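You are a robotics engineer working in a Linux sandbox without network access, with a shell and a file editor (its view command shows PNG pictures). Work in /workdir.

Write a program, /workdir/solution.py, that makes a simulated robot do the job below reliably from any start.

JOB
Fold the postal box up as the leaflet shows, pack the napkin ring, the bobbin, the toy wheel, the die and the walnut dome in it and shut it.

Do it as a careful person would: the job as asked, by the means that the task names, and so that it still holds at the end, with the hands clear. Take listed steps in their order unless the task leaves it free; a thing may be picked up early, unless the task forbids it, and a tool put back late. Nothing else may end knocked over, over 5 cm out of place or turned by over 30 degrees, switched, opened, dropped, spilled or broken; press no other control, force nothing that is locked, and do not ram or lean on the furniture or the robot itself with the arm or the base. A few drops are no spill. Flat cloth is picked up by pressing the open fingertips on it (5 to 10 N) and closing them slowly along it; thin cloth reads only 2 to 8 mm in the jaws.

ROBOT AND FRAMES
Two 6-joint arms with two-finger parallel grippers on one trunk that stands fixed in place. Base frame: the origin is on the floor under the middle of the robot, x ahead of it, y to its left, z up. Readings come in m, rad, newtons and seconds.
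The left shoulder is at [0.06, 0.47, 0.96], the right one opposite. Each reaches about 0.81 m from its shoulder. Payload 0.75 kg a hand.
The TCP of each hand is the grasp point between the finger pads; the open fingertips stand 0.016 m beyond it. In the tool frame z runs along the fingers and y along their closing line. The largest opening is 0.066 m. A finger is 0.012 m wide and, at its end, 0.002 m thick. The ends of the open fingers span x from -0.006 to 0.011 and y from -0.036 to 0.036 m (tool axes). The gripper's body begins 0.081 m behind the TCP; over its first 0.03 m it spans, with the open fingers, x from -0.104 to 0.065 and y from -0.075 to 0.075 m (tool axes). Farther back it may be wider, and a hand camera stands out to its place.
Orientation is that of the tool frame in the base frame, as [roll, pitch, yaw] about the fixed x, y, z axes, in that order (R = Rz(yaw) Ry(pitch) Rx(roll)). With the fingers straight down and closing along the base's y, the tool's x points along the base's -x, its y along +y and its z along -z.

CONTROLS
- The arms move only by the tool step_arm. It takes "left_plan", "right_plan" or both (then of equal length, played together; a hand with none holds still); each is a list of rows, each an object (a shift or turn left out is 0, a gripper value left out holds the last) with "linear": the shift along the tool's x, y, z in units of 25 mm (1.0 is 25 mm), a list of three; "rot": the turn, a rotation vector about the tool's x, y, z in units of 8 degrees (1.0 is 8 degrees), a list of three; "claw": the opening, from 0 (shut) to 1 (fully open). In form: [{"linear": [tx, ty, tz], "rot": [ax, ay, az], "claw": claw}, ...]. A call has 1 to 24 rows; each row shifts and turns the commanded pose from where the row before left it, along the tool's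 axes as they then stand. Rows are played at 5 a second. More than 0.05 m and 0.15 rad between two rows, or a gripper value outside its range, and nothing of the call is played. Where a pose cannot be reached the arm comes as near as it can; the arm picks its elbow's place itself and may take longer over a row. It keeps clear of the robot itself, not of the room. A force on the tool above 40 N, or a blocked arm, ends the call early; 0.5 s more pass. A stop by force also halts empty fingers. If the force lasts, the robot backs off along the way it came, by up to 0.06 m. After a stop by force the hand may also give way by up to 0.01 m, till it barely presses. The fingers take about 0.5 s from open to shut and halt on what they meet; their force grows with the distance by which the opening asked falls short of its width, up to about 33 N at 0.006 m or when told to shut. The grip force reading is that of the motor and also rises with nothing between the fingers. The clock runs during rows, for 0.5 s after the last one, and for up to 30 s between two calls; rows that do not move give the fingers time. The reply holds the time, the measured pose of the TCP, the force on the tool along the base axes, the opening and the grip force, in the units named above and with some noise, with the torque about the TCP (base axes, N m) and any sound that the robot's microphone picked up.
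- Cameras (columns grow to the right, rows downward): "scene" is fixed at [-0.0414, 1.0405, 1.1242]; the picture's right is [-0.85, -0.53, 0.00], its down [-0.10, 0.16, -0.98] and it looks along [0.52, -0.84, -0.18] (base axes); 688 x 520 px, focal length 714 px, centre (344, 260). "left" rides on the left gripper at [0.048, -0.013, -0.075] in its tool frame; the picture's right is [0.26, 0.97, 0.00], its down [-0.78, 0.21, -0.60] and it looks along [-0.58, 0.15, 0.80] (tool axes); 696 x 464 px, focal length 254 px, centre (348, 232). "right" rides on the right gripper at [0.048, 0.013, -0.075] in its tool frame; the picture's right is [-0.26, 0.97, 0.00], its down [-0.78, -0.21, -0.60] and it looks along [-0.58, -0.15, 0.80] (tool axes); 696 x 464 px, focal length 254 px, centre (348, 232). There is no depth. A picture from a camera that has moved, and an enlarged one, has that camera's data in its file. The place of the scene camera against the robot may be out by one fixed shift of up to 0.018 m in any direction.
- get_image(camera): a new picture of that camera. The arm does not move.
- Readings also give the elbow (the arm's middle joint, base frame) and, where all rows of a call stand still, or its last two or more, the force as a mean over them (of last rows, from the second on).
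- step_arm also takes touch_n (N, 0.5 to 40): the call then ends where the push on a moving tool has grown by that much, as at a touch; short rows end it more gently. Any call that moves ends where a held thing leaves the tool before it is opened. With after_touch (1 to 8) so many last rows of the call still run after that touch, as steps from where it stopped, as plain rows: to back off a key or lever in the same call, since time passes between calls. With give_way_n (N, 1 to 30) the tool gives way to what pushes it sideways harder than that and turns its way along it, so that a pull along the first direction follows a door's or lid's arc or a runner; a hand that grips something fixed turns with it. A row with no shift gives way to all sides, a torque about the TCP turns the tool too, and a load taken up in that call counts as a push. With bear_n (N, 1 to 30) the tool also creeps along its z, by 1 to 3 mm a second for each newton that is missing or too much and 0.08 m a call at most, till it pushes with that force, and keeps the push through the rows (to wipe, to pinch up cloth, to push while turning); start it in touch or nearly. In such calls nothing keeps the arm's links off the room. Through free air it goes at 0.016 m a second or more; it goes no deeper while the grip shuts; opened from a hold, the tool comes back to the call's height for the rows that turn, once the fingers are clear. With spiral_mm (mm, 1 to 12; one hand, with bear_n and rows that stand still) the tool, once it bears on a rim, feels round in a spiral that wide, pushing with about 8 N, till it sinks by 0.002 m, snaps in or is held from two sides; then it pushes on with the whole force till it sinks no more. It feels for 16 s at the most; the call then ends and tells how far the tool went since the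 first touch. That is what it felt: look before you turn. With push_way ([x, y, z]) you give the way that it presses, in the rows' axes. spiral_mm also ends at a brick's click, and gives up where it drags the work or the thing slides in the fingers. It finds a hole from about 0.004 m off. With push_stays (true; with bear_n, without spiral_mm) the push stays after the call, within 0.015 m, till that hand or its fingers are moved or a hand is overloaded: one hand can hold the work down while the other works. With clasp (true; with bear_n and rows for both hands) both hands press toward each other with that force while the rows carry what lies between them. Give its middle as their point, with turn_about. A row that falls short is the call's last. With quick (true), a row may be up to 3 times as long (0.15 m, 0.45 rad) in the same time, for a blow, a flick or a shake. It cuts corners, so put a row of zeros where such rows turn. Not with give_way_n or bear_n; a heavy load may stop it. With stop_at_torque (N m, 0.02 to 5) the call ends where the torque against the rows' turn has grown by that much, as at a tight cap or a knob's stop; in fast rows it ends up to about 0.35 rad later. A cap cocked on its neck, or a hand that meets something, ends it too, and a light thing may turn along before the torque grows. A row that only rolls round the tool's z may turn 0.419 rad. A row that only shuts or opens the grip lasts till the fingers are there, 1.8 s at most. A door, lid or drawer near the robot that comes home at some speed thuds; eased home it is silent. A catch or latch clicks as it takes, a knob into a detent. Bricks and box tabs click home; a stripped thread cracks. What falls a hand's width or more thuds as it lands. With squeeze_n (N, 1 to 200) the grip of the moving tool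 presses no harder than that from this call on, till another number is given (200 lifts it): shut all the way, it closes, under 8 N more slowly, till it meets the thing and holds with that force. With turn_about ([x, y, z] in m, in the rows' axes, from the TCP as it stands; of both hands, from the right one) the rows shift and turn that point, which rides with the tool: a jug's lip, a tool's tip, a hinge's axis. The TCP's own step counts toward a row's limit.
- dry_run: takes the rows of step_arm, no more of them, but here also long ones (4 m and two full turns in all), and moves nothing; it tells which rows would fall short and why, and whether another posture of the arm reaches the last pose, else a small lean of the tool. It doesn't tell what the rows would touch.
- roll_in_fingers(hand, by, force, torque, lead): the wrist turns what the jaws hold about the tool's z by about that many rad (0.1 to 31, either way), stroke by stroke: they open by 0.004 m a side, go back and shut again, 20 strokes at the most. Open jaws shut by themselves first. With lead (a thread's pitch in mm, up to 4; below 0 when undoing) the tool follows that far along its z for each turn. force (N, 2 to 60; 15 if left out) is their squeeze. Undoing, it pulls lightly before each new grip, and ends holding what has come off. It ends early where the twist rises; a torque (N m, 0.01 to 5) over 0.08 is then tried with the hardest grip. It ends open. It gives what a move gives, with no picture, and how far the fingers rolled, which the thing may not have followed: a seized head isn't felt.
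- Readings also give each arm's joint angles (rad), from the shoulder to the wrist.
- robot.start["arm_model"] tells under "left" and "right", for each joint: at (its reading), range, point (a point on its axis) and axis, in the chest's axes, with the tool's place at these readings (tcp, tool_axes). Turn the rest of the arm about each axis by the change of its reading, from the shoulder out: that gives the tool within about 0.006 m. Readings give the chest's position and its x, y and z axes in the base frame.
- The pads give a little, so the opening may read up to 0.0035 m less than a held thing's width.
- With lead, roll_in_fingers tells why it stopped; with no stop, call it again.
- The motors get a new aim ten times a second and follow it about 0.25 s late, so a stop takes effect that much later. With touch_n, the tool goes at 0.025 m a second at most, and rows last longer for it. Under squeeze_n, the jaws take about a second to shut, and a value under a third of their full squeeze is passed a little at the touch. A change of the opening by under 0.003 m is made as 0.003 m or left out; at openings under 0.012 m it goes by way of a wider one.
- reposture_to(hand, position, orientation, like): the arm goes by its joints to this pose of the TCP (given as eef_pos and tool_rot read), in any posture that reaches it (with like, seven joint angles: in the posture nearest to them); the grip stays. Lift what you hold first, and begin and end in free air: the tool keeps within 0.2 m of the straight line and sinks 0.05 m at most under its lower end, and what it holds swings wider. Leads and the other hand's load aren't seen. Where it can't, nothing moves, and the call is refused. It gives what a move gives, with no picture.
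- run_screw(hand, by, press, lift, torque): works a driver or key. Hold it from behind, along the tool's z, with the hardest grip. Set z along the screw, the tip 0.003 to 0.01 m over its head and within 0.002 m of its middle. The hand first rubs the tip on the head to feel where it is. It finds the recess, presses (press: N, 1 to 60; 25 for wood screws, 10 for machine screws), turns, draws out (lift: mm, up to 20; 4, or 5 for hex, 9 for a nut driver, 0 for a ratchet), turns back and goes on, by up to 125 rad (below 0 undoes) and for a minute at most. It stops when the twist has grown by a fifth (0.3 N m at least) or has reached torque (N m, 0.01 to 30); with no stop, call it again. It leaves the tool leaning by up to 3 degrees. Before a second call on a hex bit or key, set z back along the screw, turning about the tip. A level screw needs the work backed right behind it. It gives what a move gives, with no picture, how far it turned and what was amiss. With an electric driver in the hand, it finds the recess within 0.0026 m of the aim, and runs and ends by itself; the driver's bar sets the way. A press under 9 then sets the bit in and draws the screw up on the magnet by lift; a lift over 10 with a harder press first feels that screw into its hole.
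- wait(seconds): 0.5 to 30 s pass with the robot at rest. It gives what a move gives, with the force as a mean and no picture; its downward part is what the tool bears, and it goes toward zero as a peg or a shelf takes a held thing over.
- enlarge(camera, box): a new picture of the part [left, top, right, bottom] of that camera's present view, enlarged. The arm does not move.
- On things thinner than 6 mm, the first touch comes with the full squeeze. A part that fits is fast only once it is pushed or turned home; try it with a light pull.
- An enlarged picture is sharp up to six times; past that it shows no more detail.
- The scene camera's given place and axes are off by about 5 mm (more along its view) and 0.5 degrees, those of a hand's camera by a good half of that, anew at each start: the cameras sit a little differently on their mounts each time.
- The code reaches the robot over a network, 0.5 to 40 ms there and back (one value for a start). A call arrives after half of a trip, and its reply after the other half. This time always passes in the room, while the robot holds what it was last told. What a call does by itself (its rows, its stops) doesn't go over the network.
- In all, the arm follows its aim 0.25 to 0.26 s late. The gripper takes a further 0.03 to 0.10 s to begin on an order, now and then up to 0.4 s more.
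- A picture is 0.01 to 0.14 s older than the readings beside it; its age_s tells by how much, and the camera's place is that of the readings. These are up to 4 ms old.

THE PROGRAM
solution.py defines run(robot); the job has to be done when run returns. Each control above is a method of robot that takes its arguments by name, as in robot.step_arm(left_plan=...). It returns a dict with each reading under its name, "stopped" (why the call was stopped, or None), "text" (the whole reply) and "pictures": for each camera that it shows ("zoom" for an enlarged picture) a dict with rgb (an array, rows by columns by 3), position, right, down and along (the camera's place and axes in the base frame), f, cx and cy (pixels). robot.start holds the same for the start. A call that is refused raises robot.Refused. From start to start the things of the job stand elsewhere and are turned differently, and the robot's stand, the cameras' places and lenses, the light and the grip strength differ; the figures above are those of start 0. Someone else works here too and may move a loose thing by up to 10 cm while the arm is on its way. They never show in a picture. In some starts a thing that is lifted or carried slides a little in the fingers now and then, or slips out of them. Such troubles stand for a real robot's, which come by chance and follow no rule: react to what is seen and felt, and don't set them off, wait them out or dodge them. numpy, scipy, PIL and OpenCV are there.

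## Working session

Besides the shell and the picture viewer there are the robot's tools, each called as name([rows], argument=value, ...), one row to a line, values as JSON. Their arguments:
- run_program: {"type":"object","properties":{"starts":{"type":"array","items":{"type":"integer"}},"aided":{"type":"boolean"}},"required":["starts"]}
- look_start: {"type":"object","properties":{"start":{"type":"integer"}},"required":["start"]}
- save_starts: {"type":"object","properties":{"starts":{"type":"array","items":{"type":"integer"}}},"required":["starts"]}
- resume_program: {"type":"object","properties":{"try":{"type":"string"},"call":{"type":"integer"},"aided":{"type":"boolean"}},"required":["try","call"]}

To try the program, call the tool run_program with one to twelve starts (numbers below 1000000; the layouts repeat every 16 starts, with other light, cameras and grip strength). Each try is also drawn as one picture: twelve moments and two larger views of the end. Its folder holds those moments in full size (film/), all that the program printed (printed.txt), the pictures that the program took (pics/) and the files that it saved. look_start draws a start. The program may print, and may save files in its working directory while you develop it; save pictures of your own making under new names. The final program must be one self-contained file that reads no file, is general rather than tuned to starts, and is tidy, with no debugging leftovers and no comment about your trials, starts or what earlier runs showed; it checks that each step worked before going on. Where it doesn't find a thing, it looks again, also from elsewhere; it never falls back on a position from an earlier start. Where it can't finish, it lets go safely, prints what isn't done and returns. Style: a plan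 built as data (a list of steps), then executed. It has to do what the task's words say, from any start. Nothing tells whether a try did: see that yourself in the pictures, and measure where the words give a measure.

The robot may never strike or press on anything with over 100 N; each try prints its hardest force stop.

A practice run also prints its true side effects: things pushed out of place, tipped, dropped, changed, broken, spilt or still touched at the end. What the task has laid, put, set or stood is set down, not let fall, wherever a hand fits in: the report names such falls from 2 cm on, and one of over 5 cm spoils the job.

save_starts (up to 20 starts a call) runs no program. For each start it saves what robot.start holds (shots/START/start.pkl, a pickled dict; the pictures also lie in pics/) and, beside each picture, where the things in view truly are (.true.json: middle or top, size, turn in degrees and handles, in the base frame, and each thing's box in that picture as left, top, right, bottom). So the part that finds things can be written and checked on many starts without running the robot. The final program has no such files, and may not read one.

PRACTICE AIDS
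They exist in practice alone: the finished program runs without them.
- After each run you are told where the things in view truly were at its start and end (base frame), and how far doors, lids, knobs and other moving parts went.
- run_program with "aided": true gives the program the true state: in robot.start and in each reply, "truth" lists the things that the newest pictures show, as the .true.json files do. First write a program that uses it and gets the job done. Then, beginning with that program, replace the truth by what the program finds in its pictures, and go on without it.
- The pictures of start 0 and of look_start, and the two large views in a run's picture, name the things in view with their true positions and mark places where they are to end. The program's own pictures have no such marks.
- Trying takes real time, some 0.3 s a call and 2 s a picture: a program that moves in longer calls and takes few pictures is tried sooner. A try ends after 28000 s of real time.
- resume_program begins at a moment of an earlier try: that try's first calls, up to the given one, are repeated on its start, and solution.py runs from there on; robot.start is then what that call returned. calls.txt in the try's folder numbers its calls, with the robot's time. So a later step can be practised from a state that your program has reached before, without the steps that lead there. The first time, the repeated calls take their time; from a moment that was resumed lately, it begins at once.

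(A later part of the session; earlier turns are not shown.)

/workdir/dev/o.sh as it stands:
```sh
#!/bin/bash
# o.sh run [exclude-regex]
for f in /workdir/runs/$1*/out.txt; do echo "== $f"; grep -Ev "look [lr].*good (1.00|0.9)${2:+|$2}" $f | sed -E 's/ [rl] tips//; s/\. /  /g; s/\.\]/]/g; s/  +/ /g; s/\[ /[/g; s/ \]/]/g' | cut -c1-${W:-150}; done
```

run_program(starts=[1,3,4,5,6,7], aided=true)

```text
start 1: the program ran to its end; ended at 1812 s after 953 calls; force stops 1, the hardest at 40 N; side effects: none; picture: runs/099_start1/film.png
truly, at the start (base frame, m): postal box middle [0.262, -0.194, 0.741], turned 120.0 degrees; napkin ring middle [0.415, 0.015, 0.754], turned -128.0 degrees; postal box inside top [0.26, -0.195, 0.743], turned 120.0 degrees; bobbin middle [0.496, 0.049, 0.756], turned -125.0 degrees; toy wheel middle [0.463, -0.054, 0.75], turned -127.0 degrees; die middle [0.575, -0.016, 0.755], turned -102.0 degrees; walnut dome middle [0.571, -0.095, 0.754], turned -138.0 degrees; postal box front wall middle [0.356, -0.141, 0.741], turned to -0.0 degrees (shut 90.0, open 0.0); postal box left front ear middle [0.408, -0.229, 0.741], turned to -0.0 degrees (shut 90.0, open 0.0); postal box wall top middle [0.377, -0.129, 0.741], turned to -0.0 degrees (shut 90.0, open 0.0); postal box inner wall middle [0.399, -0.116, 0.741], turned to 0.0 degrees (shut 90.0, open 0.0); leaflet middle [0.423, -0.413, 0.873], turned -132.0 degrees; postal box left side middle [0.313, -0.284, 0.741], turned to 0.0 degrees (shut 90.0, open 0.0); postal box right front ear middle [0.306, -0.05, 0.741], turned to -0.0 degrees (shut 90.0, open 0.0); postal box right side middle [0.21, -0.105, 0.741], turned to 0.0 degrees (shut 90.0, open 0.0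); postal box left back ear middle [0.219, -0.337, 0.741], turned to 0.0 degrees (shut 90.0, open 0.0)
truly, at the end (base frame, m): postal box middle [0.428, -0.005, 0.741], turned 142.0 degrees; postal box inside top [0.427, -0.006, 0.743], turned 142.0 degrees; leaflet middle [0.423, -0.413, 0.873], turned -132.0 degrees; brass corner pin middle [0.518, 0.378, 0.788], turned -135.0 degrees; brass corner pin middle [0.552, 0.412, 0.788], turned -135.0 degrees; brass corner pin middle [0.552, 0.344, 0.788], turned -135.0 degrees; brass corner pin middle [0.586, 0.378, 0.788], turned -135.0 degrees
truly, parts that move: postal box front wall turns from 90 (shut) to 0 (open) degrees: -0 at the start, -1.4 to 91 on the way, 89.5 at the end; postal box left front ear turns from 90 (shut) to 0 (open) degrees: -0 at the start, -31 to 172 on the way, 89.6 at the end; postal box wall top turns from 90 (shut) to 0 (open) degrees: -0 at the start, -0.3 to 80.5 on the way, 78.5 at the end; postal box inner wall turns from 90 (shut) to 0 (open) degrees: 0 at the start, 0 to 154.5 on the way, 100.4 at the end; postal box left side turns from 90 (shut) to 0 (open) degrees: 0 at the start, 0 to 149.3 on the way, 89.7 at the end; postal box right front ear turns from 90 (shut) to 0 (open) degrees: -0 at the start, -29.8 to 172 on the way, 89.6 at the end; postal box right side turns from 90 (shut) to 0 (open) degrees: 0 at the start, 0 to 149.2 on the way, 89.7 at the end; postal box left back ear turns from 90 (shut) to 0 (open) degrees: 0 at the start, -31.5 to 169.7 on the way, 89.3 at the end

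start 3: the program ran to its end; ended at 1830 s after 950 calls; force stops 0; side effects: none; picture: runs/099_start3/film.png
truly, at the start (base frame, m): postal box middle [0.255, -0.203, 0.741], turned 140.0 degrees; napkin ring middle [0.468, 0.046, 0.754], turned -119.0 degrees; postal box inside top [0.254, -0.204, 0.743], turned 140.0 degrees; bobbin middle [0.523, 0.001, 0.756], turned -124.0 degrees; toy wheel middle [0.474, -0.061, 0.75], turned -117.0 degrees; die middle [0.605, -0.07, 0.755], turned -96.0 degrees; walnut dome middle [0.562, -0.12, 0.754], turned -128.0 degrees; leaflet middle [0.421, -0.423, 0.873], turned -136.0 degrees; postal box left side middle [0.334, -0.269, 0.741], turned to 0.0 degrees (shut 90.0, open 0.0); postal box left back ear middle [0.265, -0.352, 0.741], turned to 0.0 degrees (shut 90.0, open 0.0); postal box left front ear middle [0.405, -0.184, 0.741], turned to -0.0 degrees (shut 90.0, open 0.0); postal box right front ear middle [0.247, -0.052, 0.741], turned to -0.0 degrees (shut 90.0, open 0.0); postal box inner wall middle [0.356, -0.082, 0.741], turned to 0.0 degrees (shut 90.0, open 0.0); postal box wall top middle [0.34, -0.101, 0.741], turned to 0.0 degrees (shut 90.0, open 0.0); postal box back wall middle [0.185, -0.286, 0.741], turned to -0.0 degrees (shut 90.0, open 0.0); postal box left lid wing middle [0.189, -0.427, 0.741], turned to 0.0 degrees (shut 90.0, open 0.0)
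truly, at the end (base frame, m): postal box inside top [0.44, 0.014, 0.743], turned 140.0 degrees; leaflet middle [0.421, -0.423, 0.873], turned -136.0 degrees; brass corner pin middle [0.518, 0.378, 0.788], turned -135.0 degrees; brass corner pin middle [0.552, 0.412, 0.788], turned -135.0 degrees; brass corner pin middle [0.552, 0.344, 0.788], turned -135.0 degrees; brass corner pin middle [0.586, 0.378, 0.788], turned -135.0 degrees; drilled pin block middle [0.552, 0.378, 0.758], turned -135.0 degrees
truly, parts that move: postal box left side turns from 90 (shut) to 0 (open) degrees: 0 at the start, 0 to 151.8 on the way, 89.3 at the end; postal box left back ear turns from 90 (shut) to 0 (open) degrees: 0 at the start, -40.2 to 172 on the way, 89.5 at the end; postal box left front ear turns from 90 (shut) to 0 (open) degrees: -0 at the start, -39.7 to 170.4 on the way, 89.5 at the end; postal box right front ear turns from 90 (shut) to 0 (open) degrees: -0 at the start, -31.5 to 171.5 on the way, 89.5 at the end; postal box inner wall turns from 90 (shut) to 0 (open) degrees: 0 at the start, 0 to 122.2 on the way, 95.3 at the end; postal box wall top turns from 90 (shut) to 0 (open) degrees: 0 at the start, -0.3 to 84.9 on the way, 83.7 at the end; postal box back wall turns from 90 (shut) to 0 (open) degrees: -0 at the start, -2.4 to 90.6 on the way, 87.2 at the end; postal box left lid wing turns from 90 (shut) to 0 (open) degrees: 0 at the start, 0 to 172 on the way, 95.2 at the end

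start 4: the program ran to its end; ended at 1341 s after 720 calls; force stops 0; side effects: none; picture: runs/099_start4/film.png
truly, at the start (base frame, m): postal box middle [0.295, -0.21, 0.741], turned 130.0 degrees; napkin ring middle [0.428, 0.033, 0.754], turned -147.0 degrees; postal box inside top [0.294, -0.211, 0.743], turned 130.0 degrees; bobbin middle [0.492, 0.074, 0.756], turned -161.0 degrees; toy wheel middle [0.491, -0.021, 0.75], turned -155.0 degrees; die middle [0.563, -0.118, 0.755], turned -114.0 degrees; walnut dome middle [0.592, -0.06, 0.754], turned -144.0 degrees; leaflet middle [0.407, -0.428, 0.873], turned -133.0 degrees; postal box left side middle [0.361, -0.289, 0.741], turned to 0.0 degrees (shut 90.0, open 0.0); postal box left front ear middle [0.446, -0.218, 0.741], turned to -0.0 degrees (shut 90.0, open 0.0); postal box left back ear middle [0.279, -0.358, 0.742], turned to 0.0 degrees (shut 90.0, open 0.0); postal box right front ear middle [0.313, -0.06, 0.741], turned to -0.0 degrees (shut 90.0, open 0.0); postal box front wall middle [0.378, -0.14, 0.741], turned to 0.0 degrees (shut 90.0, open 0.0); postal box wall top middle [0.397, -0.124, 0.741], turned to 0.0 degrees (shut 90.0, open 0.0); postal box inner wall middle [0.416, -0.109, 0.741], turned to 0.0 degrees (shut 90.0, open 0.0); postal box back wall middle [0.212, -0.28, 0.741], turned to -0.0 degrees (shut 90.0, open 0.0)
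truly, at the end (base frame, m): postal box middle [0.362, -0.052, 0.741], turned 134.0 degrees; napkin ring middle [0.631, -0.154, 0.754], turned -177.0 degrees; postal box inside top [0.36, -0.054, 0.743], turned 134.0 degrees; bobbin middle [0.558, -0.193, 0.756], turned 109.0 degrees; toy wheel middle [0.236, -0.404, 0.75], turned 53.0 degrees; die middle [0.563, -0.118, 0.755], turned -114.0 degrees; walnut dome middle [0.592, -0.06, 0.754], turned -144.0 degrees; leaflet middle [0.407, -0.428, 0.873], turned -133.0 degrees; brass corner pin middle [0.518, 0.378, 0.788], turned -135.0 degrees; postal box left lid wing middle [0.273, -0.269, 0.742], turned to 0.3 degrees (shut 90.0, open 0.0); brass corner pin middle [0.552, 0.412, 0.788], turned -135.0 degrees; postal box lid flap middle [0.139, -0.268, 0.742], turned to 0.0 degrees (shut 90.0, open 0.0); brass corner pin middle [0.552, 0.344, 0.788], turned -135.0 degrees; brass corner pin middle [0.586, 0.378, 0.788], turned -135.0 degrees; postal box lid middle [0.21, -0.2, 0.741], turned to -0.0 degrees (shut 90.0, open 0.0)
truly, parts that move: postal box left side turns from 90 (shut) to 0 (open) degrees: 0 at the start, 0 to 153.1 on the way, 87.4 at the end; postal box left front ear turns from 90 (shut) to 0 (open) degrees: -0 at the start, -44.5 to 172 on the way, 88 at the end; postal box left back ear turns from 90 (shut) to 0 (open) degrees: 0 at the start, -44.9 to 172 on the way, 88.4 at the end; postal box right front ear turns from 90 (shut) to 0 (open) degrees: -0 at the start, -43.2 to 172 on the way, 87.9 at the end; postal box front wall turns from 90 (shut) to 0 (open) degrees: 0 at the start, -1.2 to 91.3 on the way, 52.3 at the end; postal box wall top turns from 90 (shut) to 0 (open) degrees: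 0 at the start, -0.3 to 154.7 on the way, 77.2 at the end; postal box inner wall turns from 90 (shut) to 0 (open) degrees: 0 at the start, -1.3 to 84.9 on the way, 37.9 at the end; postal box back wall turns from 90 (shut) to 0 (open) degrees: -0 at the start, -4.3 to 2.2 on the way, 0 at the end

start 5: the program ran to its end; ended at 2250 s after 1148 calls; force stops 4, the hardest at 43 N; side effects: none; picture: runs/099_start5/film.png
truly, at the start (base frame, m): postal box middle [0.314, -0.273, 0.741], turned 130.0 degrees; napkin ring middle [0.455, 0.01, 0.754], turned -165.0 degrees; postal box inside top [0.312, -0.274, 0.743], turned 130.0 degrees; bobbin middle [0.572, -0.046, 0.756], turned -160.0 degrees; toy wheel middle [0.501, -0.078, 0.75], turned -154.0 degrees; die middle [0.609, -0.084, 0.755], turned -137.0 degrees; walnut dome middle [0.552, -0.155, 0.754], turned -124.0 degrees; leaflet middle [0.445, -0.469, 0.873], turned -135.0 degrees; postal box left front ear middle [0.464, -0.281, 0.741], turned to -0.0 degrees (shut 90.0, open 0.0); postal box left side middle [0.38, -0.352, 0.741], turned to 0.0 degrees (shut 90.0, open 0.0); postal box front wall middle [0.397, -0.203, 0.741], turned to -0.0 degrees (shut 90.0, open 0.0); postal box wall top middle [0.416, -0.187, 0.741], turned to 0.0 degrees (shut 90.0, open 0.0); postal box inner wall middle [0.435, -0.172, 0.741], turned to 0.0 degrees (shut 90.0, open 0.0); postal box left back ear middle [0.297, -0.421, 0.741], turned to 0.0 degrees (shut 90.0, open 0.0); postal box right front ear middle [0.332, -0.123, 0.741], turned to -0.0 degrees (shut 90.0, open 0.0); postal box back wall middle [0.23, -0.342, 0.741], turned to -0.0 degrees (shut 90.0, open 0.0)
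truly, at the end (base frame, m): postal box middle [0.481, -0.015, 0.741], turned 159.0 degrees; napkin ring middle [0.497, -0.066, 0.757], turned 137.0 degrees; postal box inside top [0.481, -0.016, 0.743], turned 159.0 degrees; bobbin middle [0.477, -0.021, 0.759], turned 152.0 degrees; toy wheel middle [0.435, -0.032, 0.753], turned 41.0 degrees; die middle [0.519, 0.001, 0.758], turned -147.0 degrees; walnut dome middle [0.462, 0.023, 0.757], turned -21.0 degrees; leaflet middle [0.445, -0.469, 0.873], turned -135.0 degrees
truly, parts that move: postal box left front ear turns from 90 (shut) to 0 (open) degrees: -0 at the start, -37.7 to 170.1 on the way, 89.6 at the end; postal box left side turns from 90 (shut) to 0 (open) degrees: 0 at the start, 0 to 151.6 on the way, 90.6 at the end; postal box front wall turns from 90 (shut) to 0 (open) degrees: -0 at the start, -0.8 to 90.7 on the way, 89.3 at the end; postal box wall top turns from 90 (shut) to 0 (open) degrees: 0 at the start, -0.2 to 90.1 on the way, 89 at the end; postal box inner wall turns from 90 (shut) to 0 (open) degrees: 0 at the start, -0.3 to 126.9 on the way, 90 at the end; postal box left back ear turns from 90 (shut) to 0 (open) degrees: 0 at the start, -38.2 to 171.2 on the way, 89.3 at the end; postal box right front ear turns from 90 (shut) to 0 (open) degrees: -0 at the start, -30.9 to 169.3 on the way, 89.5 at the end; postal box back wall turns from 90 (shut) to 0 (open) degrees: -0 at the start, -2.5 to 90.6 on the way, 52.3 at the end

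start 6: the program ran to its end; ended at 1309 s after 706 calls; force stops 0; side effects: none; picture: runs/099_start6/film.png
truly, at the start (base frame, m): postal box middle [0.271, -0.194, 0.741], turned 127.0 degrees; napkin ring middle [0.447, -0.059, 0.754], turned -137.0 degrees; postal box inside top [0.27, -0.195, 0.743], turned 127.0 degrees; bobbin middle [0.453, 0.067, 0.756], turned -118.0 degrees; toy wheel middle [0.491, -0.11, 0.75], turned -134.0 degrees; die middle [0.597, -0.049, 0.755], turned -134.0 degrees; walnut dome middle [0.56, -0.086, 0.754], turned -141.0 degrees; leaflet middle [0.42, -0.425, 0.873], turned -135.0 degrees; postal box right front ear middle [0.298, -0.045, 0.741], turned to -0.0 degrees (shut 90.0, open 0.0); postal box left side middle [0.332, -0.277, 0.741], turned to 0.0 degrees (shut 90.0, open 0.0); postal box left front ear middle [0.421, -0.211, 0.741], turned to -0.0 degrees (shut 90.0, open 0.0); postal box inner wall middle [0.398, -0.1, 0.741], turned to 0.0 degrees (shut 90.0, open 0.0); postal box wall top middle [0.378, -0.114, 0.741], turned to -0.0 degrees (shut 90.0, open 0.0); postal box front wall middle [0.358, -0.129, 0.741], turned to -0.0 degrees (shut 90.0, open 0.0); postal box left back ear middle [0.246, -0.34, 0.741], turned to 0.0 degrees (shut 90.0, open 0.0); postal box back wall middle [0.184, -0.258, 0.741], turned to -0.0 degrees (shut 90.0, open 0.0)
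truly, at the end (base frame, m): postal box middle [0.366, -0.046, 0.741], turned 134.0 degrees; napkin ring middle [0.261, -0.409, 0.754], turned 134.0 degrees; postal box inside top [0.365, -0.047, 0.743], turned 134.0 degrees; bobbin middle [0.553, -0.162, 0.756], turned -163.0 degrees; toy wheel middle [0.625, -0.147, 0.75], turned -105.0 degrees; die middle [0.597, -0.049, 0.755], turned -134.0 degrees; walnut dome middle [0.56, -0.086, 0.754], turned -141.0 degrees; leaflet middle [0.42, -0.425, 0.873], turned -135.0 degrees; postal box left lid wing middle [0.277, -0.262, 0.742], turned to 0.4 degrees (shut 90.0, open 0.0); postal box lid flap middle [0.144, -0.261, 0.742], turned to 0.1 degrees (shut 90.0, open 0.0); postal box lid middle [0.214, -0.192, 0.741], turned to 0.0 degrees (shut 90.0, open 0.0)
truly, parts that move: postal box right front ear turns from 90 (shut) to 0 (open) degrees: -0 at the start, -32.7 to 172 on the way, 87.5 at the end; postal box left side turns from 90 (shut) to 0 (open) degrees: 0 at the start, 0 to 152.5 on the way, 87.4 at the end; postal box left front ear turns from 90 (shut) to 0 (open) degrees: -0 at the start, -43 to 170.3 on the way, 87.7 at the end; postal box inner wall turns from 90 (shut) to 0 (open) degrees: 0 at the start, 0 to 89.7 on the way, 45.1 at the end; postal box wall top turns from 90 (shut) to 0 (open) degrees: -0 at the start, -0.2 to 155.8 on the way, 70.4 at the end; postal box front wall turns from 90 (shut) to 0 (open) degrees: -0 at the start, -1.1 to 91.2 on the way, 52.4 at the end; postal box left back ear turns from 90 (shut) to 0 (open) degrees: 0 at the start, -43.4 to 172 on the way, 88.3 at the end; postal box back wall turns from 90 (shut) to 0 (open) degrees: -0 at the start, -2.3 to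 1 on the way, -0 at the end

start 7: the program ran to its end; ended at 870 s after 408 calls; force stops 1, the hardest at 40 N; side effects: post box right back ear is still touched; picture: runs/099_start7/film.png
truly, at the start (base frame, m): postal box middle [0.28, -0.165, 0.741], turned 139.0 degrees; napkin ring middle [0.421, 0.006, 0.754], turned -135.0 degrees; postal box inside top [0.279, -0.166, 0.743], turned 139.0 degrees; bobbin middle [0.448, 0.064, 0.756], turned -142.0 degrees; toy wheel middle [0.487, -0.058, 0.75], turned -165.0 degrees; die middle [0.577, 0.027, 0.755], turned -85.0 degrees; walnut dome middle [0.567, -0.173, 0.754], turned -126.0 degrees; postal box right front ear middle [0.274, -0.014, 0.741], turned to -0.0 degrees (shut 90.0, open 0.0); postal box inner wall middle [0.383, -0.045, 0.741], turned to 0.0 degrees (shut 90.0, open 0.0); postal box wall top middle [0.367, -0.064, 0.741], turned to 0.0 degrees (shut 90.0, open 0.0); leaflet middle [0.421, -0.421, 0.873], turned -134.0 degrees; postal box front wall middle [0.35, -0.083, 0.741], turned to -0.0 degrees (shut 90.0, open 0.0); postal box left side middle [0.358, -0.232, 0.741], turned to 0.0 degrees (shut 90.0, open 0.0); postal box left back ear middle [0.288, -0.314, 0.741], turned to 0.0 degrees (shut 90.0, open 0.0); postal box right side middle [0.202, -0.098, 0.741], turned to 0.0 degrees (shut 90.0, open 0.0); postal box left front ear middle [0.43, -0.148, 0.741], turned to -0.0 degrees (shut 90.0, open 0.0)
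truly, at the end (base frame, m): postal box middle [0.328, -0.102, 0.742], turned 142.0 degrees; napkin ring middle [0.468, 0.052, 0.754], turned -140.0 degrees; postal box inside top [0.327, -0.104, 0.743], turned 142.0 degrees; bobbin middle [0.63, -0.121, 0.756], turned -173.0 degrees; toy wheel middle [0.586, -0.049, 0.75], turned 167.0 degrees; die middle [0.581, 0.036, 0.755], turned -63.0 degrees; walnut dome middle [0.567, -0.173, 0.754], turned -126.0 degrees; leaflet middle [0.421, -0.421, 0.873], turned -134.0 degrees; postal box left lid wing middle [0.27, -0.329, 0.742], turned to 0.1 degrees (shut 90.0, open 0.0); brass corner pin middle [0.518, 0.378, 0.788], turned -135.0 degrees; postal box lid flap middle [0.137, -0.347, 0.742], turned to -0.3 degrees (shut 90.0, open 0.0); postal box left back ear middle [0.333, -0.241, 0.763], turned to -16.8 degrees (shut 90.0, open 0.0); brass corner pin middle [0.552, 0.412, 0.788], turned -135.0 degrees; postal box lid middle [0.198, -0.269, 0.742], turned to 0.1 degrees (shut 90.0, open 0.0); brass corner pin middle [0.552, 0.344, 0.788], turned -135.0 degrees; brass corner pin middle [0.586, 0.378, 0.788], turned -135.0 degrees
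truly, parts that move: postal box right front ear turns from 90 (shut) to 0 (open) degrees: -0 at the start, -33.2 to 172 on the way, 91.7 at the end; postal box inner wall turns from 90 (shut) to 0 (open) degrees: 0 at the start, 0 to 1.3 on the way, 0.7 at the end; postal box wall top turns from 90 (shut) to 0 (open) degrees: 0 at the start, -0.2 to 0.9 on the way, 0.3 at the end; postal box front wall turns from 90 (shut) to 0 (open) degrees: -0 at the start, -2.2 to 0.6 on the way, -0.9 at the end; postal box left side turns from 90 (shut) to 0 (open) degrees: 0 at the start, 0 to 151.5 on the way, 87.9 at the end; postal box left back ear turns from 90 (shut) to 0 (open) degrees: 0 at the start, -40.1 to 0.4 on the way, -16.8 at the end; postal box right side turns from 90 (shut) to 0 (open) degrees: 0 at the start, 0 to 150.1 on the way, 81.7 at the end; postal box left front ear turns from 90 (shut) to 0 (open) degrees: -0 at the start, -39.6 to 172 on the way, 90.4 at the end
```

```bash
cd /workdir; cat > dev/ov.sh <<'E'
#!/bin/bash
# ov.sh run : troubles and the marks they fall under, and the last truth
for f in /workdir/runs/$1*/out.txt; do echo "== $f"; grep -E "MARK|Trying|STOP|CLIP|Failed|Error|SystemExit" $f | awk '/^MARK/{m=$0; next} {if(m!="")print m; m=""; print} END{print m}' | cut -c1-${W:-170}; done
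E
chmod +x dev/ov.sh; dev/ov.sh 099
```

```text
== /workdir/runs/099_start1/out.txt
MARK 509 982s 731s  [14] lock the front wall
   STOP 544 stopped in row 1 (left hand): the held thing left the tool; the commanded pose is now the measured one
MARK 561 1059s 787s  [15] fold the right lid wing to 50 degrees
   STOP 585 stopped in row 6 (right hand): the force on the tool passed its limit at 40 N (the readings are from after the stop); th
Trying to fold the right lid wing to 50 degrees: a move of the right arm was stopped in row 6 (right hand): the force on the tool passed its limit at 40 N (the readings a
   STOP 642 stopped in row 4 (right hand): the held thing left the tool; the commanded pose is now the measured one
MARK 950 1800s 1228s  [30] end
== /workdir/runs/099_start3/out.txt
MARK 344 686s 580s  [9] turn the left back ear in
Trying to turn the left back ear in: the bobbin was not where it had been seen.
MARK 530 1060s 820s  [14] lock the front wall
   STOP 557 stopped in row 2 (left hand): the held thing left the tool; the commanded pose is now the measured one
MARK 948 1822s 1308s  [30] end
== /workdir/runs/099_start4/out.txt
MARK 82 199s 234s  [1] fold the right side to 55 degrees
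Trying to fold the right side to 55 degrees: the toy wheel was not where it had been seen.
MARK 496 1000s 784s  [14] lock the front wall
   STOP 522 stopped in row 2 (left hand): the held thing left the tool; the commanded pose is now the measured one
    raise Failed(f"could not {step.what}")
lib.Failed: could not lock the front wall

== /workdir/runs/099_start5/out.txt
MARK 200 408s 366s  [6] turn the right front ear in
Trying to turn the right front ear in: the box is not where it was.
MARK 322 658s 534s  [8] turn the right back ear in
   STOP 333 stopped in row 6 (right hand): the force on the tool passed its limit at 40 N (the readings are from after the stop); th
Trying to turn the right back ear in: a move of the right arm was stopped in row 6 (right hand): the force on the tool passed its limit at 40 N (the readings are from aft
MARK 444 904s 693s  [10] fold the inner wall to 16 degrees
   STOP 496 stopped in row 3 (right hand): the held thing left the tool; the commanded pose is now the measured one
MARK 603 1210s 875s  [14] lock the front wall
   STOP 632 stopped in row 18 (left hand): the held thing left the tool; the commanded pose is now the measured one
   STOP 634 stopped in row 2 (left hand): the held thing left the tool; the commanded pose is now the measured one
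   STOP 643 stopped in row 1 (left hand): the held thing left the tool; the commanded pose is now the measured one
MARK 959 1890s 1270s  [28] shut the lid
   STOP 1026 stopped in row 4 (right hand): the force on the tool passed its limit at 43 N (the readings are from after the stop); th
Trying to shut the lid: a move of the right arm was stopped in row 4 (right hand): the force on the tool passed its limit at 43 N (the readings are from after the stop); 
   STOP 1052 stopped in row 4 (right hand): the force on the tool passed its limit at 40 N (the readings are from after the stop); th
Trying to shut the lid: a move of the right arm was stopped in row 4 (right hand): the force on the tool passed its limit at 40 N (the readings are from after the stop); 
Trying to shut the lid: the box has moved.
   STOP 1111 stopped in row 4 (right hand): the force on the tool passed its limit at 40 N (the readings are from after the stop); th
Trying to shut the lid: a move of the right arm was stopped in row 4 (right hand): the force on the tool passed its limit at 40 N (the readings are from after the stop); 
Trying to shut the lid: the box has moved.
    if OPT['fails']>OPT.get('maxfails',2): raise SystemExit
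SystemExit

== /workdir/runs/099_start6/out.txt
MARK 481 944s 703s  [14] lock the front wall
    raise Failed(f"could not {step.what}")
lib.Failed: could not lock the front wall

== /workdir/runs/099_start7/out.txt
MARK 154 341s 321s  [3] fold the left side to 24 degrees
   STOP 190 stopped in row 4 (right hand): the force on the tool passed its limit at 40 N (the readings are from after the stop); th
Trying to fold the left side to 24 degrees: a move of the right arm was stopped in row 4 (right hand): the force on the tool passed its limit at 40 N (the readings are fr
MARK 224 484s 419s  [5] fold the left side to 84 degrees
   STOP 238 stopped in row 2 (right hand): the held thing left the tool; the commanded pose is now the measured one
MARK 322 650s 538s  [8] turn the right back ear in
Trying to turn the right back ear in: there is no way to carry the die.
Trying to turn the right back ear in: there is no way to carry the die.
Trying to turn the right back ear in: there is no way to carry the die.
    raise Failed(f"could not {step.what}")
lib.Failed: could not turn the right back ear in
```

```bash
cd /workdir; sed -n '1,57p;/^FRONT/,/^def lid_height/p' src/j_two.py
```

```text
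# ---------------------------------------------------------------- steps for two hands
# The card springs back harder than the box is heavy, so one hand pins the box while the other works.

def pins(spots, solids, for_fingers, sides=range(0, 360, 30)):
    """Ways to pin the box with shut fingertips at one of these points (mm), leaning to one of these sides."""
    ways = []
    for spot, lean, side, yaw in product(spots, (0, 12, 22, 32, 41), sides, range(0, 360, 90)):
        if lean or side < sides[0] + 70:
            at = np.array(spot) * MM + UP * 4.8 * MM * sin(lean)
            pose = tool_at(at, leaning(lean * DEG, level(side * DEG)), level((side + yaw) * DEG), 0, 4 * MM)
            way = Way([raised(pose, 0.06), pose], (lean / 60) ** 2, [at * [1, 1, 0]])
            if way.room(solids, for_fingers) > 0:
                ways.append(way)
    return ways


def take_places(world, way, pose, force):
    """Bring the working hand to its first pose and pin the box with the other."""
    holder = way.holders[0]
    above = world.to_base(holder.pose(0))
    if world.crowded(way.hand, pose) and world.crowded(holder.hand, above):
        world.rest(holder.hand)
    elif world.crowded(way.hand, pose):
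        world.travel(holder.hand, above)
    world.travel(way.hand, pose)
    pin(world, holder, force)


def pin(world, way, force):
    arm = world.arms[way.hand]
    world.travel(arm.hand, world.to_base(way.pose(0)))
    world.look(arm.hand)
    pose = world.to_base(way.pose(1))
    arm.move([raised(pose, 10 * MM)], step=12 * MM, free=True)
    arm.settle(*raised(pose, 7 * MM)[:2], tries=1)
    arm.move([pose], step=4 * MM, rest=0)
    arm.bear(pose, force)
    arm.eased = 0
    note(world, arm, "pin")
    if arm.force[2] < 0.5 * force or arm.pose()[0][2] < pose[0][2] - 8 * MM:
        raise Failed("the box is not pinned")


def unpin(world, way):
    """Lift the pinning hand and draw it away from the other."""
    arm = world.arms[way.hand]
    p, R = arm.pose(arm.goal)
    away = unit(unit((p - arm.other.pose()[0]) * [1, 1, 0]) + 0.5 * unit((shoulder(arm.hand) - p) * [1, 1, 0]))
    for far in (1, 0.5, 0):
        poses = [(p + UP * up + away * out * far, R) for up, out in ((0.015, 0), (0.06, 0.02), (0.075, 0.07))]
        ps = np.array([at for at, _ in poses])
        if joint_margin(arm.joints_for(ps, R)) > 0 and distance(placed(BODY, ps[1:], R), world.fixed).min() > 0.018:
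            break
    arm.move(poses, step=20 * MM)

FRONT = ["front wall", "wall top", "inner wall"]


def front_profile(front, top, inner):
    """Where the front wall, the wall's top and the inner wall end, outwards and upwards from the front crease."""
    slopes = np.cumsum([front, top, inner])
    return np.cumsum(np.c_[cos(slopes), sin(slopes)] * [[43], [7], [40]], 0)


def wedging(jaws, tilt, opening, edge):
    """Poses that bring the outer fingertip round a raised edge and behind it."""
    along, off = np.array([-sin(tilt), cos(tilt)]), np.array([cos(tilt), sin(tilt)])
    return [jaws.outer(tilt, opening, *np.maximum(edge + a * along + b * off, (-99, 1)))
            for a, b in ((52, 13), (14, 13), (-6, 13), (-19, 1.5))]


def wedge(world, arm, poses):
    """Go through the poses that wedging gives, from the first one on."""
    _, near, beside, behind = map(world.to_base, poses)
    arm.move([near], step=8 * MM, free=True)
    arm.settle(*near[:2], tries=1)
    arm.move([beside, behind], step=4 * MM)
    note(world, arm, "wedged", 2)


class Bend:
    """Take the inner wall by its faces and lead it round, so that it or the front wall stays bent."""

    tries, panels = 3, FRONT

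    def __init__(self, name, least, aim):
        self.name, self.least, self.aim, self.what = name, least, aim, f"bend the {name} to {least} degrees"

    def done(self, world):
        return bend(world.angles, self.name) >= self.least

    def result(self, angles):
        return bent(angles, self.name, self.aim)

    @staticmethod
    def held(jaws, front, slope, opening=0.0, up=-20.0):
        """The hold with the front wall and the inner wall at these slopes, and the tips so far from its edge."""
        edge = front_profile(front, *[(slope - front) / 2] * 2)[-1]
        at = edge + up * np.array([cos(slope), sin(slope)]) + opening / 2 * np.array([sin(slope), -cos(slope)])
        return jaws.outer(slope - 90, opening, *at)

    def course(self, angles, most):
        """The two walls' slopes as the hand takes hold, at the most, and as it lets go."""
        front, fold = bend(angles, "front wall"), bend(angles, "inner wall")
        if self.name == "inner wall":
            return (0, max(front + fold, 45)), (0, most), (0, springs_back(self.name, most))
        return (front, front + fold), (50, most), (self.aim, min(most, self.aim + fold))

    @staticmethod
    def approach(jaws, angles):
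        slopes = [angles[name] / DEG for name in FRONT]
        return wedging(jaws, max(sum(slopes), 45) - 90, 36, front_profile(*slopes)[-1])

    def ways(self, angles):
        solids, ways = panel_solids(angles, 8 * MM, FRONT), []
        holders = pins([(-25, 0, 1.5), (-60, 0, 1.5)], solids, panel_solids(angles, 4 * MM))
        for most, along, flip, lean in product((120, 108), (0, 15, -15), (1, -1), range(-27, 28, 9)):
            jaws = Jaws("front wall", angles, along, flip, lean)
            down, (first, far, last) = self.approach(jaws, angles), self.course(angles, most)
            way = Way([down[0], down[-1], *(self.held(jaws, *at) for at in np.linspace(first, far, 3)),
                       self.held(jaws, *last, 26, 30)], (lean / 50) ** 2 + abs(along) / 200 + (120 - most) / 80,
                      [jaws.at + jaws.out * 0.045 * (self.name == "inner wall")], jaws=jaws, most=most)
            if way.room(solids) > 0:
                ways.append(way.held_by("front", holders))
        return ways

    def do(self, world, way):
        arm, jaws = world.arms[way.hand], way.jaws
        take_places(world, way, world.to_base(self.approach(jaws, world.angles)[0]), 25)
        world.look(arm.hand, self.panels)
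        wedge(world, arm, self.approach(jaws, world.angles))
        first, far, last = self.course(world.angles, way.most)
        arm.move([world.to_base(self.held(jaws, *first, 6))], step=4 * MM)
        arm.grip(0, squeeze_n=200)
        note(world, arm, "grip", 2)
        if not 0.8 * MM < arm.width < 5.5 * MM:
            raise Failed("the inner wall is not in the fingers")
        shove = -UP * 6 if self.name == "inner wall" else (UP - level(world.place[2])) * 2
        for start, end, force in ((first, far, shove), (far, last, 0 * shove)):
            slopes = np.linspace(start, end, int(np.abs(np.subtract(end, start)).max() / 5) + 2)
            arm.play([(arm.joints_for(*world.to_base(self.held(jaws, *at))[:2]), 0.0, 0, 0, force) for at in slopes])
            note(world, arm, f"led {end}", 2)
        arm.grip(26 * MM)
        arm.move([world.to_base(self.held(jaws, *last, 26, 30))], step=12 * MM)
        unpin(world, way.holders[0])
        world.angles = bent(world.angles, self.name, last[self.name == "inner wall"])
        world.disturbed()
        world.inspect(arm.hand, self.panels)


class Lock:
    """Sweep the front wall up with the outer fingertip and roll the inner wall over the ears with the inner."""

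    tries, panels = 4, FRONT
    what = "lock the front wall"
    clicked = False

    def done(self, world):
        return self.clicked or bend(world.angles, "front wall") > 82 and bend(world.angles, "inner wall") > 166

    def result(self, angles):
        return {**angles, **dict.fromkeys([*FRONT, "right front ear", "left front ear"], 90 * DEG)}

    @staticmethod
    def approach(jaws, angles, tilt):
        corners = front_profile(*(angles[name] / DEG for name in FRONT))[:2]
        return wedging(jaws, tilt, 66, corners.mean(0) + (1.5, 0))

    @staticmethod
    def swept(jaws, tilt, angle):
        return jaws.outer(tilt, 66, 28 * cos(angle) + 1.5 * sin(angle), 28 * sin(angle))

    @staticmethod
    def hooked(jaws, tilt, angle):
        """The pose that holds the front wall upright and the inner wall at an angle to it."""
        top = np.interp(angle, (60, 140, 180), (22, 52, 90))
        out, up = -7 * sin(top) - 30 * sin(angle) + 1.5 * cos(angle), 43 + 7 * cos(top) + 30 * cos(angle) + 1.5 * sin(angle)
        tilt = np.clip(np.arctan2(28 - up, 2.5 - out) / DEG, tilt, 5)
        return jaws.inner(tilt, (2.5 - out) / cos(tilt), out, up)

    def ways(self, angles):
        solids, ways = panel_solids(angles, 8 * MM, FRONT), []
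        holders = pins([(0, 0, 1.5), (-20, 0, 1.5)], solids, panel_solids(angles, 4 * MM))
        pressers = pins([(83.2, v, 47.5) for v in (-62, 62)], solids, (), (90, 115, 245, 270))
        pressers = [way for way in pressers if abs(way.R[0, 1, 1]) > 0.6]       # the tips' width lies across the ridge
        for tilt, along, flip, lean in product((-45, -37), (0, 22, -22), (1, -1), range(-36, 37, 9)):
            jaws = Jaws("front wall", angles, along, flip, lean)
            down, roll = self.approach(jaws, angles, tilt), [self.hooked(jaws, tilt, a) for a in (72, 105, 135, 178)]
            way = Way([down[0], *down[2:], self.swept(jaws, tilt, 87), *roll, raised(roll[-1], 0.06)],
                      (lean / 55) ** 2 + (tilt + 45) / 40 + abs(along) / 300, [jaws.at], jaws=jaws, tilt=tilt)
            if way.room(solids) > 0:
                ways.append(way.held_by("front", holders, slice(6)).held_by("front", pressers, slice(7, 8)))
        return ways

    def do(self, world, way):
        arm, jaws, (holder, presser) = world.arms[way.hand], way.jaws, way.holders
        take_places(world, way, world.to_base(self.approach(jaws, world.angles, way.tilt)[0]), 25)
        world.look(arm.hand, self.panels)
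        inwards = -box_frame(world.place)[1] @ jaws.out
        self.raise_wall(world, arm, way, inwards)
        start, arm.clicked = bend(world.angles, "inner wall"), False
        for a in (min(start, 80) - 8, 78, 91, 104, 116, 128, 140, 152, 168):
            if a == 116:
                unpin(world, holder)
            force = inwards * np.interp(a, (70, 100), (7, 0)) - UP * np.interp(a, (start, start + 20), (0, 5))
            arm.trace([world.to_base(self.hooked(jaws, way.tilt, a))], -jaws.flip * (a < 135), force, squeeze_n=200)
            note(world, arm, f"roll {a:.0f}")
            if np.linalg.norm(arm.pose(arm.goal)[0] - arm.pose()[0]) > 16 * MM:
                raise Failed("the inner wall does not go over")
        world.angles = {**self.result(world.angles), "wall top": 48 * DEG, "inner wall": 120 * DEG}
        world.place[:2] += (inwards * (2.5 - jaws.tip(world, arm, 1)[0]) * MM)[:2]
        world.disturbed(2 * MM, DEG)
        self.click(world, arm, presser)
        self.clicked, (p, R) = arm.clicked, arm.pose()
        arm.move([(p + UP * 0.085, R)], step=12 * MM)
        if not self.clicked:
            world.angles = bent({**world.angles, "front wall": 48 * DEG}, "inner wall", 92)
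        world.disturbed(8 * MM, 3 * DEG)
        world.rest(holder.hand)
        if self.clicked:
            world.angles = self.result(world.angles)
        world.inspect(arm.hand, FRONT * (not self.clicked))

    def raise_wall(self, world, arm, way, inwards):
        jaws, start = way.jaws, bend(world.angles, "front wall")
        wedge(world, arm, self.approach(jaws, world.angles, way.tilt))
        for arc in ((8, 16, 24, 32, 40), (48, 55, 62, 68), (74, 79, 83), (86, 87)):
            force, arc = 7 * (inwards * sin(arc[-1]) + UP * cos(arc[-1])), [a for a in arc if a > start - 15]
            if arc:
                arm.trace([world.to_base(self.swept(jaws, way.tilt, a)) for a in arc], jaws.flip, force, most=5)
                note(world, arm, f"sweep {arc[-1]:.0f}")
        out, up = jaws.tip(world, arm, 1)
        note(world, arm, "upright", 2)
        if out > 14 or up > 40:
            raise Failed("the front wall does not come up")

    @staticmethod
    def click(world, arm, presser):
        """Press on the wall's top with the other hand and work the fingers till the tabs click into their slots."""
        if arm.clicked:
            return arm.grip(26 * MM)
        with suppress(Failed):
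            pin(world, presser, 29)
            for opening in (9.5, 14, 6, 14, 9.5, 14):
                note(world, arm, "pressed", 2)
                if arm.clicked:
                    break
                arm.grip(opening * MM)
                if opening > 10:
                    arm.other.bear(world.to_base(presser.pose(1)), 32, shares=(1,))
                    note(world, arm.other, "more")
        if arm.clicked:
            arm.grip(26 * MM)
        unpin(world, presser)
        arm.grip(26 * MM if arm.clicked else OPEN)


def lid_height(angles):
```

```bash
cd /workdir; cat > dev/st.sh <<'E'
#!/bin/bash
# st.sh run k0 k1 [exclude] : the log of these steps
W=${W:-190} /workdir/dev/o.sh $1 "${4:-look . n .* good 0.[89]. dx[^{]*$|drag|down:}" | awk -v a="[$2]" -v b="[$3]" '/^MARK/ && index($0,a){p=1} /^MARK/ && index($0,b){print; p=0} p'
E
chmod +x dev/st.sh; dev/st.sh 099_start4 10 15 'look . n .* good 0.[89]. dx[^{]*$|drag|down:|pry|roll|touch' | head -90
```

```text
MARK 348 714s 600s [10] fold the inner wall to 16 degrees
 route from [0.291 0.305] 43 -> here left cost 0.35 score 0.62 {'most': 34} (1, -10)
 T 353 {left back ear: 90}
 T 371 {inner wall: -1, wall top: 10}
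 route from [0.293 0.305] 43 -> here left cost 0.35 score 0.66 {'most': 34} (1, -10)
 T 392 {wall top: 18}
 doubt 11.4 392 look l n 217 good 0.88 dx [0.6 0.4 0.3] err [3.7 -0.8] 0.1 {'wall top': (9, 18), 'inner wall': (7, -1)}
MARK 392 799s 654s [11] bend the inner wall to 40 degrees
 route from [0.293 0.305] 43 -> [0.207 0.303] 44 left cost 0.13 score 1.18 {'most': 120} (1, -18)
 T 397 {left side: 87}
 T 406 {right back ear: 86, left back ear: 89, right front ear: 88, left front ear: 90, wall top: 17, box: (0.361, -0.066, 44.0, 0)}
 route from [0.215 0.303] 44 -> here left cost 0.29 score 0.70 {'most': 120} (1, -27)
 416 pin: [-59.2 -1.6 1.4] [-62.7 0.5 0.6] lag [0.9 0.5 1.5] F [-6 -3 23] w 4.2/4.0 sq 0
 420 wedged: [164.8 1.8 2.8] [139.1 1.7 28.2] lag [-2.2 -1.7 0.3] F [2 -5 -3] w 36.1/36.0 sq 1
 422 grip: [149.9 2.3 18.3] [148.5 2.3 19.7] lag [1.1 -2.3 -0.1] F [1 -6 -2] w 1.9/0.0 sq 26
 423 led (0, 120): [120.7 4.2 23.3] [119.1 4.2 22.4] lag [3.1 -3.9 2.5] F [-0 4 5] w 1.9/0.0 sq 26
 424 led (0, 56.81999999999999): [146.6 3.2 21.5] [145 3.2 22.6] lag [1.1 -3.2 0.1] F [-3 5 2] w 1.9/0.0 sq 26
 doubt 10.8 430 look: no fit
 T 434 {inner wall: 4, wall top: 51, front wall: 1}
MARK 434 885s 711s [12] fold the inner wall to 74 degrees
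 route from [0.213 0.303] 45 -> here left cost 0.25 score 1.05 {'most': 35} (1, -20)
 T 452 {right front ear: 89, wall top: 70, front wall: 0, right side: 88, box: (0.357, -0.065, 44.0, 0)}
 route from [0.211 0.3] 44 -> here left cost 0.25 score 1.05 {'most': 35} (1, -20)
 T 456 {left front ear: 91}
 T 472 {inner wall: 10, right front ear: 90, wall top: 87, front wall: 1, right side: 85, left side: 85, box: (0.359, -0.062, 45.0, 0)}
MARK 472 958s 757s [13] bend the front wall to 13 degrees
 route from [0.215 0.299] 45 -> here left cost 0.11 score 1.20 {'most': 120} (1, -9)
 483 pin: [-59.5 -1.5 1.6] [-63.4 0.7 0.6] lag [1.4 0.4 1.4] F [-10 -3 22] w 4.6/4.0 sq 0
 487 wedged: [132.4 14.3 29.6] [98 14.2 22.8] lag [-1 0.8 -1.3] F [0 6 2] w 35.0/36.0 sq 0
 489 grip: [129.6 14.7 26.6] [127.7 14.7 26.2] lag [1.5 0.3 1] F [-1 -4 -0] w 1.9/0.0 sq 27
 490 led (50, 120): [107.9 15.9 59.5] [106.2 15.9 58.6] lag [-2.1 -0.9 -1.1] F [5 9 -3] w 1.9/0.0 sq 27
 491 led (21, 120): [117.4 15.4 41.4] [115.8 15.4 40.5] lag [2.6 -0.4 -0.9] F [-1 2 1] w 1.9/0.0 sq 26
 T 496 {inner wall: 9, wall top: 86}
MARK 496 1000s 784s [14] lock the front wall
 route from [0.215 0.297] 44 -> here left cost 0.31 score 0.84 {'tilt': -45} (1, -27)
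 T 499 {front wall: 18}
 505 pin: [-18.7 -2.6 1.3] [-22.9 -0.2 0.3] lag [0.7 1.3 1.7] F [-6 -1 32] w 4.9/4.0 sq 0
 509 wedged: [122.2 21.4 5.1] [75.4 21.1 51.8] lag [-3.2 0.7 -1.9] F [3 -5 -4] w 66.1/66.0 sq 0
 510 sweep 40: [106 21 19.5] [59.5 21.2 66.5] lag [2.9 0.9 0.6] F [4 -9 -10] w 66.1/66.0 sq 0
 511 sweep 68: [96 23.5 26.1] [49 23.6 72.6] lag [2.8 -1.5 2.1] F [5 -9 -6] w 66.1/66.0 sq 0
 512 sweep 83: [91 23.6 27.3] [44.2 23.2 73.9] lag [0.7 -1.4 2.7] F [7 -5 -6] w 66.1/66.0 sq 0
 513 sweep 87: [90.4 23.7 27.5] [43.6 23.3 74.1] lag [-0.6 -1.5 2.6] F [7 -5 -7] w 66.1/66.0 sq 0
 513 upright: [90.4 23.7 27.5] [43.6 23.3 74.1] lag [-0.6 -1.5 2.6] F [7 -5 -7] w 66.1/66.0 sq 0
 STOP 522 stopped in row 2 (left hand): the held thing left the tool; the commanded pose is now the measured one
 T 528 {wall top: 97, inner wall: 60, front wall: 88, left front ear: 90, right side: 90, left side: 90}
 534 pin: [81.9 -61.9 45] [81.3 -63.2 43.8] lag [1.4 0.4 6.1] F [-5 1 24] w 1.9/4.0 sq 0
 534 pressed: [88.9 20.4 22.7] [68.9 20.4 21.1] lag [2 -0.2 -3.6] F [-1 -1 6] w 20.1/17.1 sq 10
 535 pressed: [88.7 20.3 22.6] [69.4 20.3 21.1] lag [1.8 -0 -3.6] F [-1 1 9] w 19.4/9.5 sq 25
 537 more: [81.8 -62.4 44.4] [81.5 -63.2 43.7] lag [1.4 0.7 6.5] F [-0 -1 30] w 1.1/4.0 sq 0
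 537 pressed: [88.8 20.3 22.7] [69.5 20.2 21.1] lag [1.7 -0 -3.6] F [-1 -0 8] w 19.4/14.0 sq 25
 538 pressed: [88.8 20.3 22.7] [69.5 20.2 21.1] lag [1.7 -0 -3.6] F [-1 1 8] w 19.4/6.0 sq 24
 540 more: [82.3 -62.1 44.9] [81.7 -63.4 43.6] lag [1.1 0.6 6.3] F [-9 1 27] w 1.9/4.0 sq 0
 540 pressed: [88.9 20.2 22.7] [69.6 20.1 21.1] lag [1.6 0 -3.6] F [-1 2 10] w 19.4/14.0 sq 24
 541 pressed: [89 20.2 22.7] [69.7 20.1 21.1] lag [1.5 0 -3.6] F [-1 2 9] w 19.4/9.5 sq 24
 543 more: [82.6 -62.2 45.1] [82 -63.5 43.8] lag [0.9 0.8 6.2] F [-12 2 26] w 1.9/4.0 sq 0
 T 551 {inner wall: 33, wall top: 81, right front ear: 88, right side: 88, front wall: 50, left front ear: 88, left side: 88, box: (0.358, -0.057, 45.0, 0)}
 route from [0.218 0.294] 45 -> here left cost 0.31 score 0.84 {'tilt': -45} (1, -27)
 562 pin: [-18.8 0.6 2] [-21 1.9 1.4] lag [-0.1 -1.2 0.8] F [-3 1 23] w 2.7/4.0 sq 0
 566 wedged: [108.3 20.6 24.2] [61.9 20.6 70.6] lag [-4.7 1.3 -1.1] F [2 -5 -3] w 65.7/66.0 sq 0
 567 sweep 40: [104.9 19.3 28.1] [58.5 20.7 75.2] lag [3.9 2 -8] F [0 6 1] w 66.1/66.0 sq 1
 568 sweep 68: [95.8 21.4 28.7] [49.3 21.8 75.6] lag [2.6 0.4 -0.6] F [5 -6 -3] w 66.1/66.0 sq 1
 569 sweep 83: [91.1 22.5 29.5] [44.5 22.5 76.3] lag [0.5 -0.6 0.4] F [5 -7 -4] w 66.1/66.0 sq 1
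 570 sweep 87: [91 22.8 29.6] [44.3 22.6 76.3] lag [-1.3 -0.8 0.6] F [7 -8 -4] w 66.1/66.0 sq 1
 570 upright: [91 22.8 29.6] [44.3 22.6 76.3] lag [-1.3 -0.8 0.6] F [7 -8 -4] w 66.1/66.0 sq 1
 T 583 {right front ear: 90, wall top: 94, inner wall: 64, front wall: 88, left front ear: 90, right side: 90, left side: 90}
 589 pin: [81.2 -63.6 43.9] [81.2 -63.6 43.9] lag [1.9 1.5 6.7] F [-1 1 26] w 0.0/4.0 sq 0
 589 pressed: [88.2 23.1 18.7] [67.3 23.2 17] lag [1.1 -0.8 0.4] F [-3 -4 7] w 20.9/17.1 sq 14
 590 pressed: [88 23 18.6] [67.6 23 16.9] lag [1 -0.7 0.5] F [-3 -1 8] w 20.5/9.5 sq 25
 592 more: [81.3 -63.7 43.7] [81.3 -63.7 43.7] lag [1.7 1.6 6.9] F [-2 -1 30] w 0.0/4.0 sq 0
 592 pressed: [88.2 23 18.6] [67.7 23 16.9] lag [0.9 -0.7 0.5] F [-2 -1 9] w 20.5/14.0 sq 25
 593 pressed: [88.3 23 18.6] [67.9 23 16.9] lag [0.8 -0.7 0.5] F [-2 -1 9] w 20.5/6.0 sq 25
 595 more: [81.5 -63.6 43.8] [81.5 -63.6 43.8] lag [1.6 1.5 6.8] F [-9 -0 29] w 0.0/4.0 sq 0
 595 pressed: [88.3 23 18.6] [67.9 23 16.9] lag [0.8 -0.7 0.5] F [-2 1 10] w 20.5/14.0 sq 25
 596 pressed: [88.4 23.1 18.6] [67.9 23.1 16.9] lag [0.7 -0.7 0.5] F [-2 1 11] w 20.5/9.5 sq 25
 598 more: [81.7 -63.6 43.8] [81.7 -63.6 43.8] lag [1.4 1.5 6.8] F [-7 -2 30] w 0.0/4.0 sq 0
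 T 606 {inner wall: 35, wall top: 80, right front ear: 88, right side: 88, front wall: 52, left front ear: 88, left side: 88}
 route from [0.22 0.294] 45 -> here left cost 0.31 score 0.84 {'tilt': -45} (1, -27)
 618 pin: [-21.5 -1.3 2.2] [-19.6 2 2.2] lag [0.5 -0.3 0.2] F [-6 -2 28] w 3.8/4.0 sq 0
 T 619 {box: (0.36, -0.054, 45.0, 0)}
 622 wedged: [107.4 21.1 24.8] [61 21.2 71.4] lag [-4.5 0.7 -1.4] F [3 -5 -2] w 65.7/66.0 sq 1
 623 sweep 40: [103.4 20.4 27.4] [57.3 21.5 74.7] lag [5.2 1 -7.3] F [0 5 0] w 66.1/66.0 sq 1
 624 sweep 68: [95.7 20.8 28.8] [49.2 21.4 75.8] lag [2.7 0.9 -0.7] F [4 -8 -5] w 66.1/66.0 sq 0
 625 sweep 83: [91.4 22.7 29.6] [44.5 22.6 76.2] lag [0.4 -0.6 0.4] F [5 -5 -3] w 66.1/66.0 sq 1
 626 sweep 87: [91.4 22.7 29.6] [44.5 22.4 76.2] lag [-1.5 -0.6 0.5] F [7 -8 -2] w 66.1/66.0 sq 0
 626 upright: [91.4 22.7 29.6] [44.5 22.4 76.2] lag [-1.5 -0.6 0.5] F [7 -8 -2] w 66.1/66.0 sq 0
 T 640 {wall top: 96, right front ear: 90, inner wall: 63, front wall: 88, left front ear: 90, right side: 90, left side: 90, left back ear: 88, box: (0.359, -0.058, 44.0, 0)}
 646 pin: [80.9 -62.8 44.7] [80.5 -63.5 44] lag [2.3 1.1 6.2] F [-3 3 20] w 1.1/4.0 sq 0
 646 pressed: [88.2 21.3 22.6] [68.2 21.2 20.9] lag [2.5 1.7 -3.4] F [-2 -4 10] w 20.1/17.1 sq 11
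 647 pressed: [88.1 21.4 22.6] [68.4 21.3 21] lag [2.4 1.6 -3.4] F [-3 -4 11] w 19.8/9.5 sq 25
 649 more: [81 -62.9 44.6] [80.6 -63.6 43.9] lag [2.2 1.1 6.2] F [-3 0 23] w 1.1/4.0 sq 0
```

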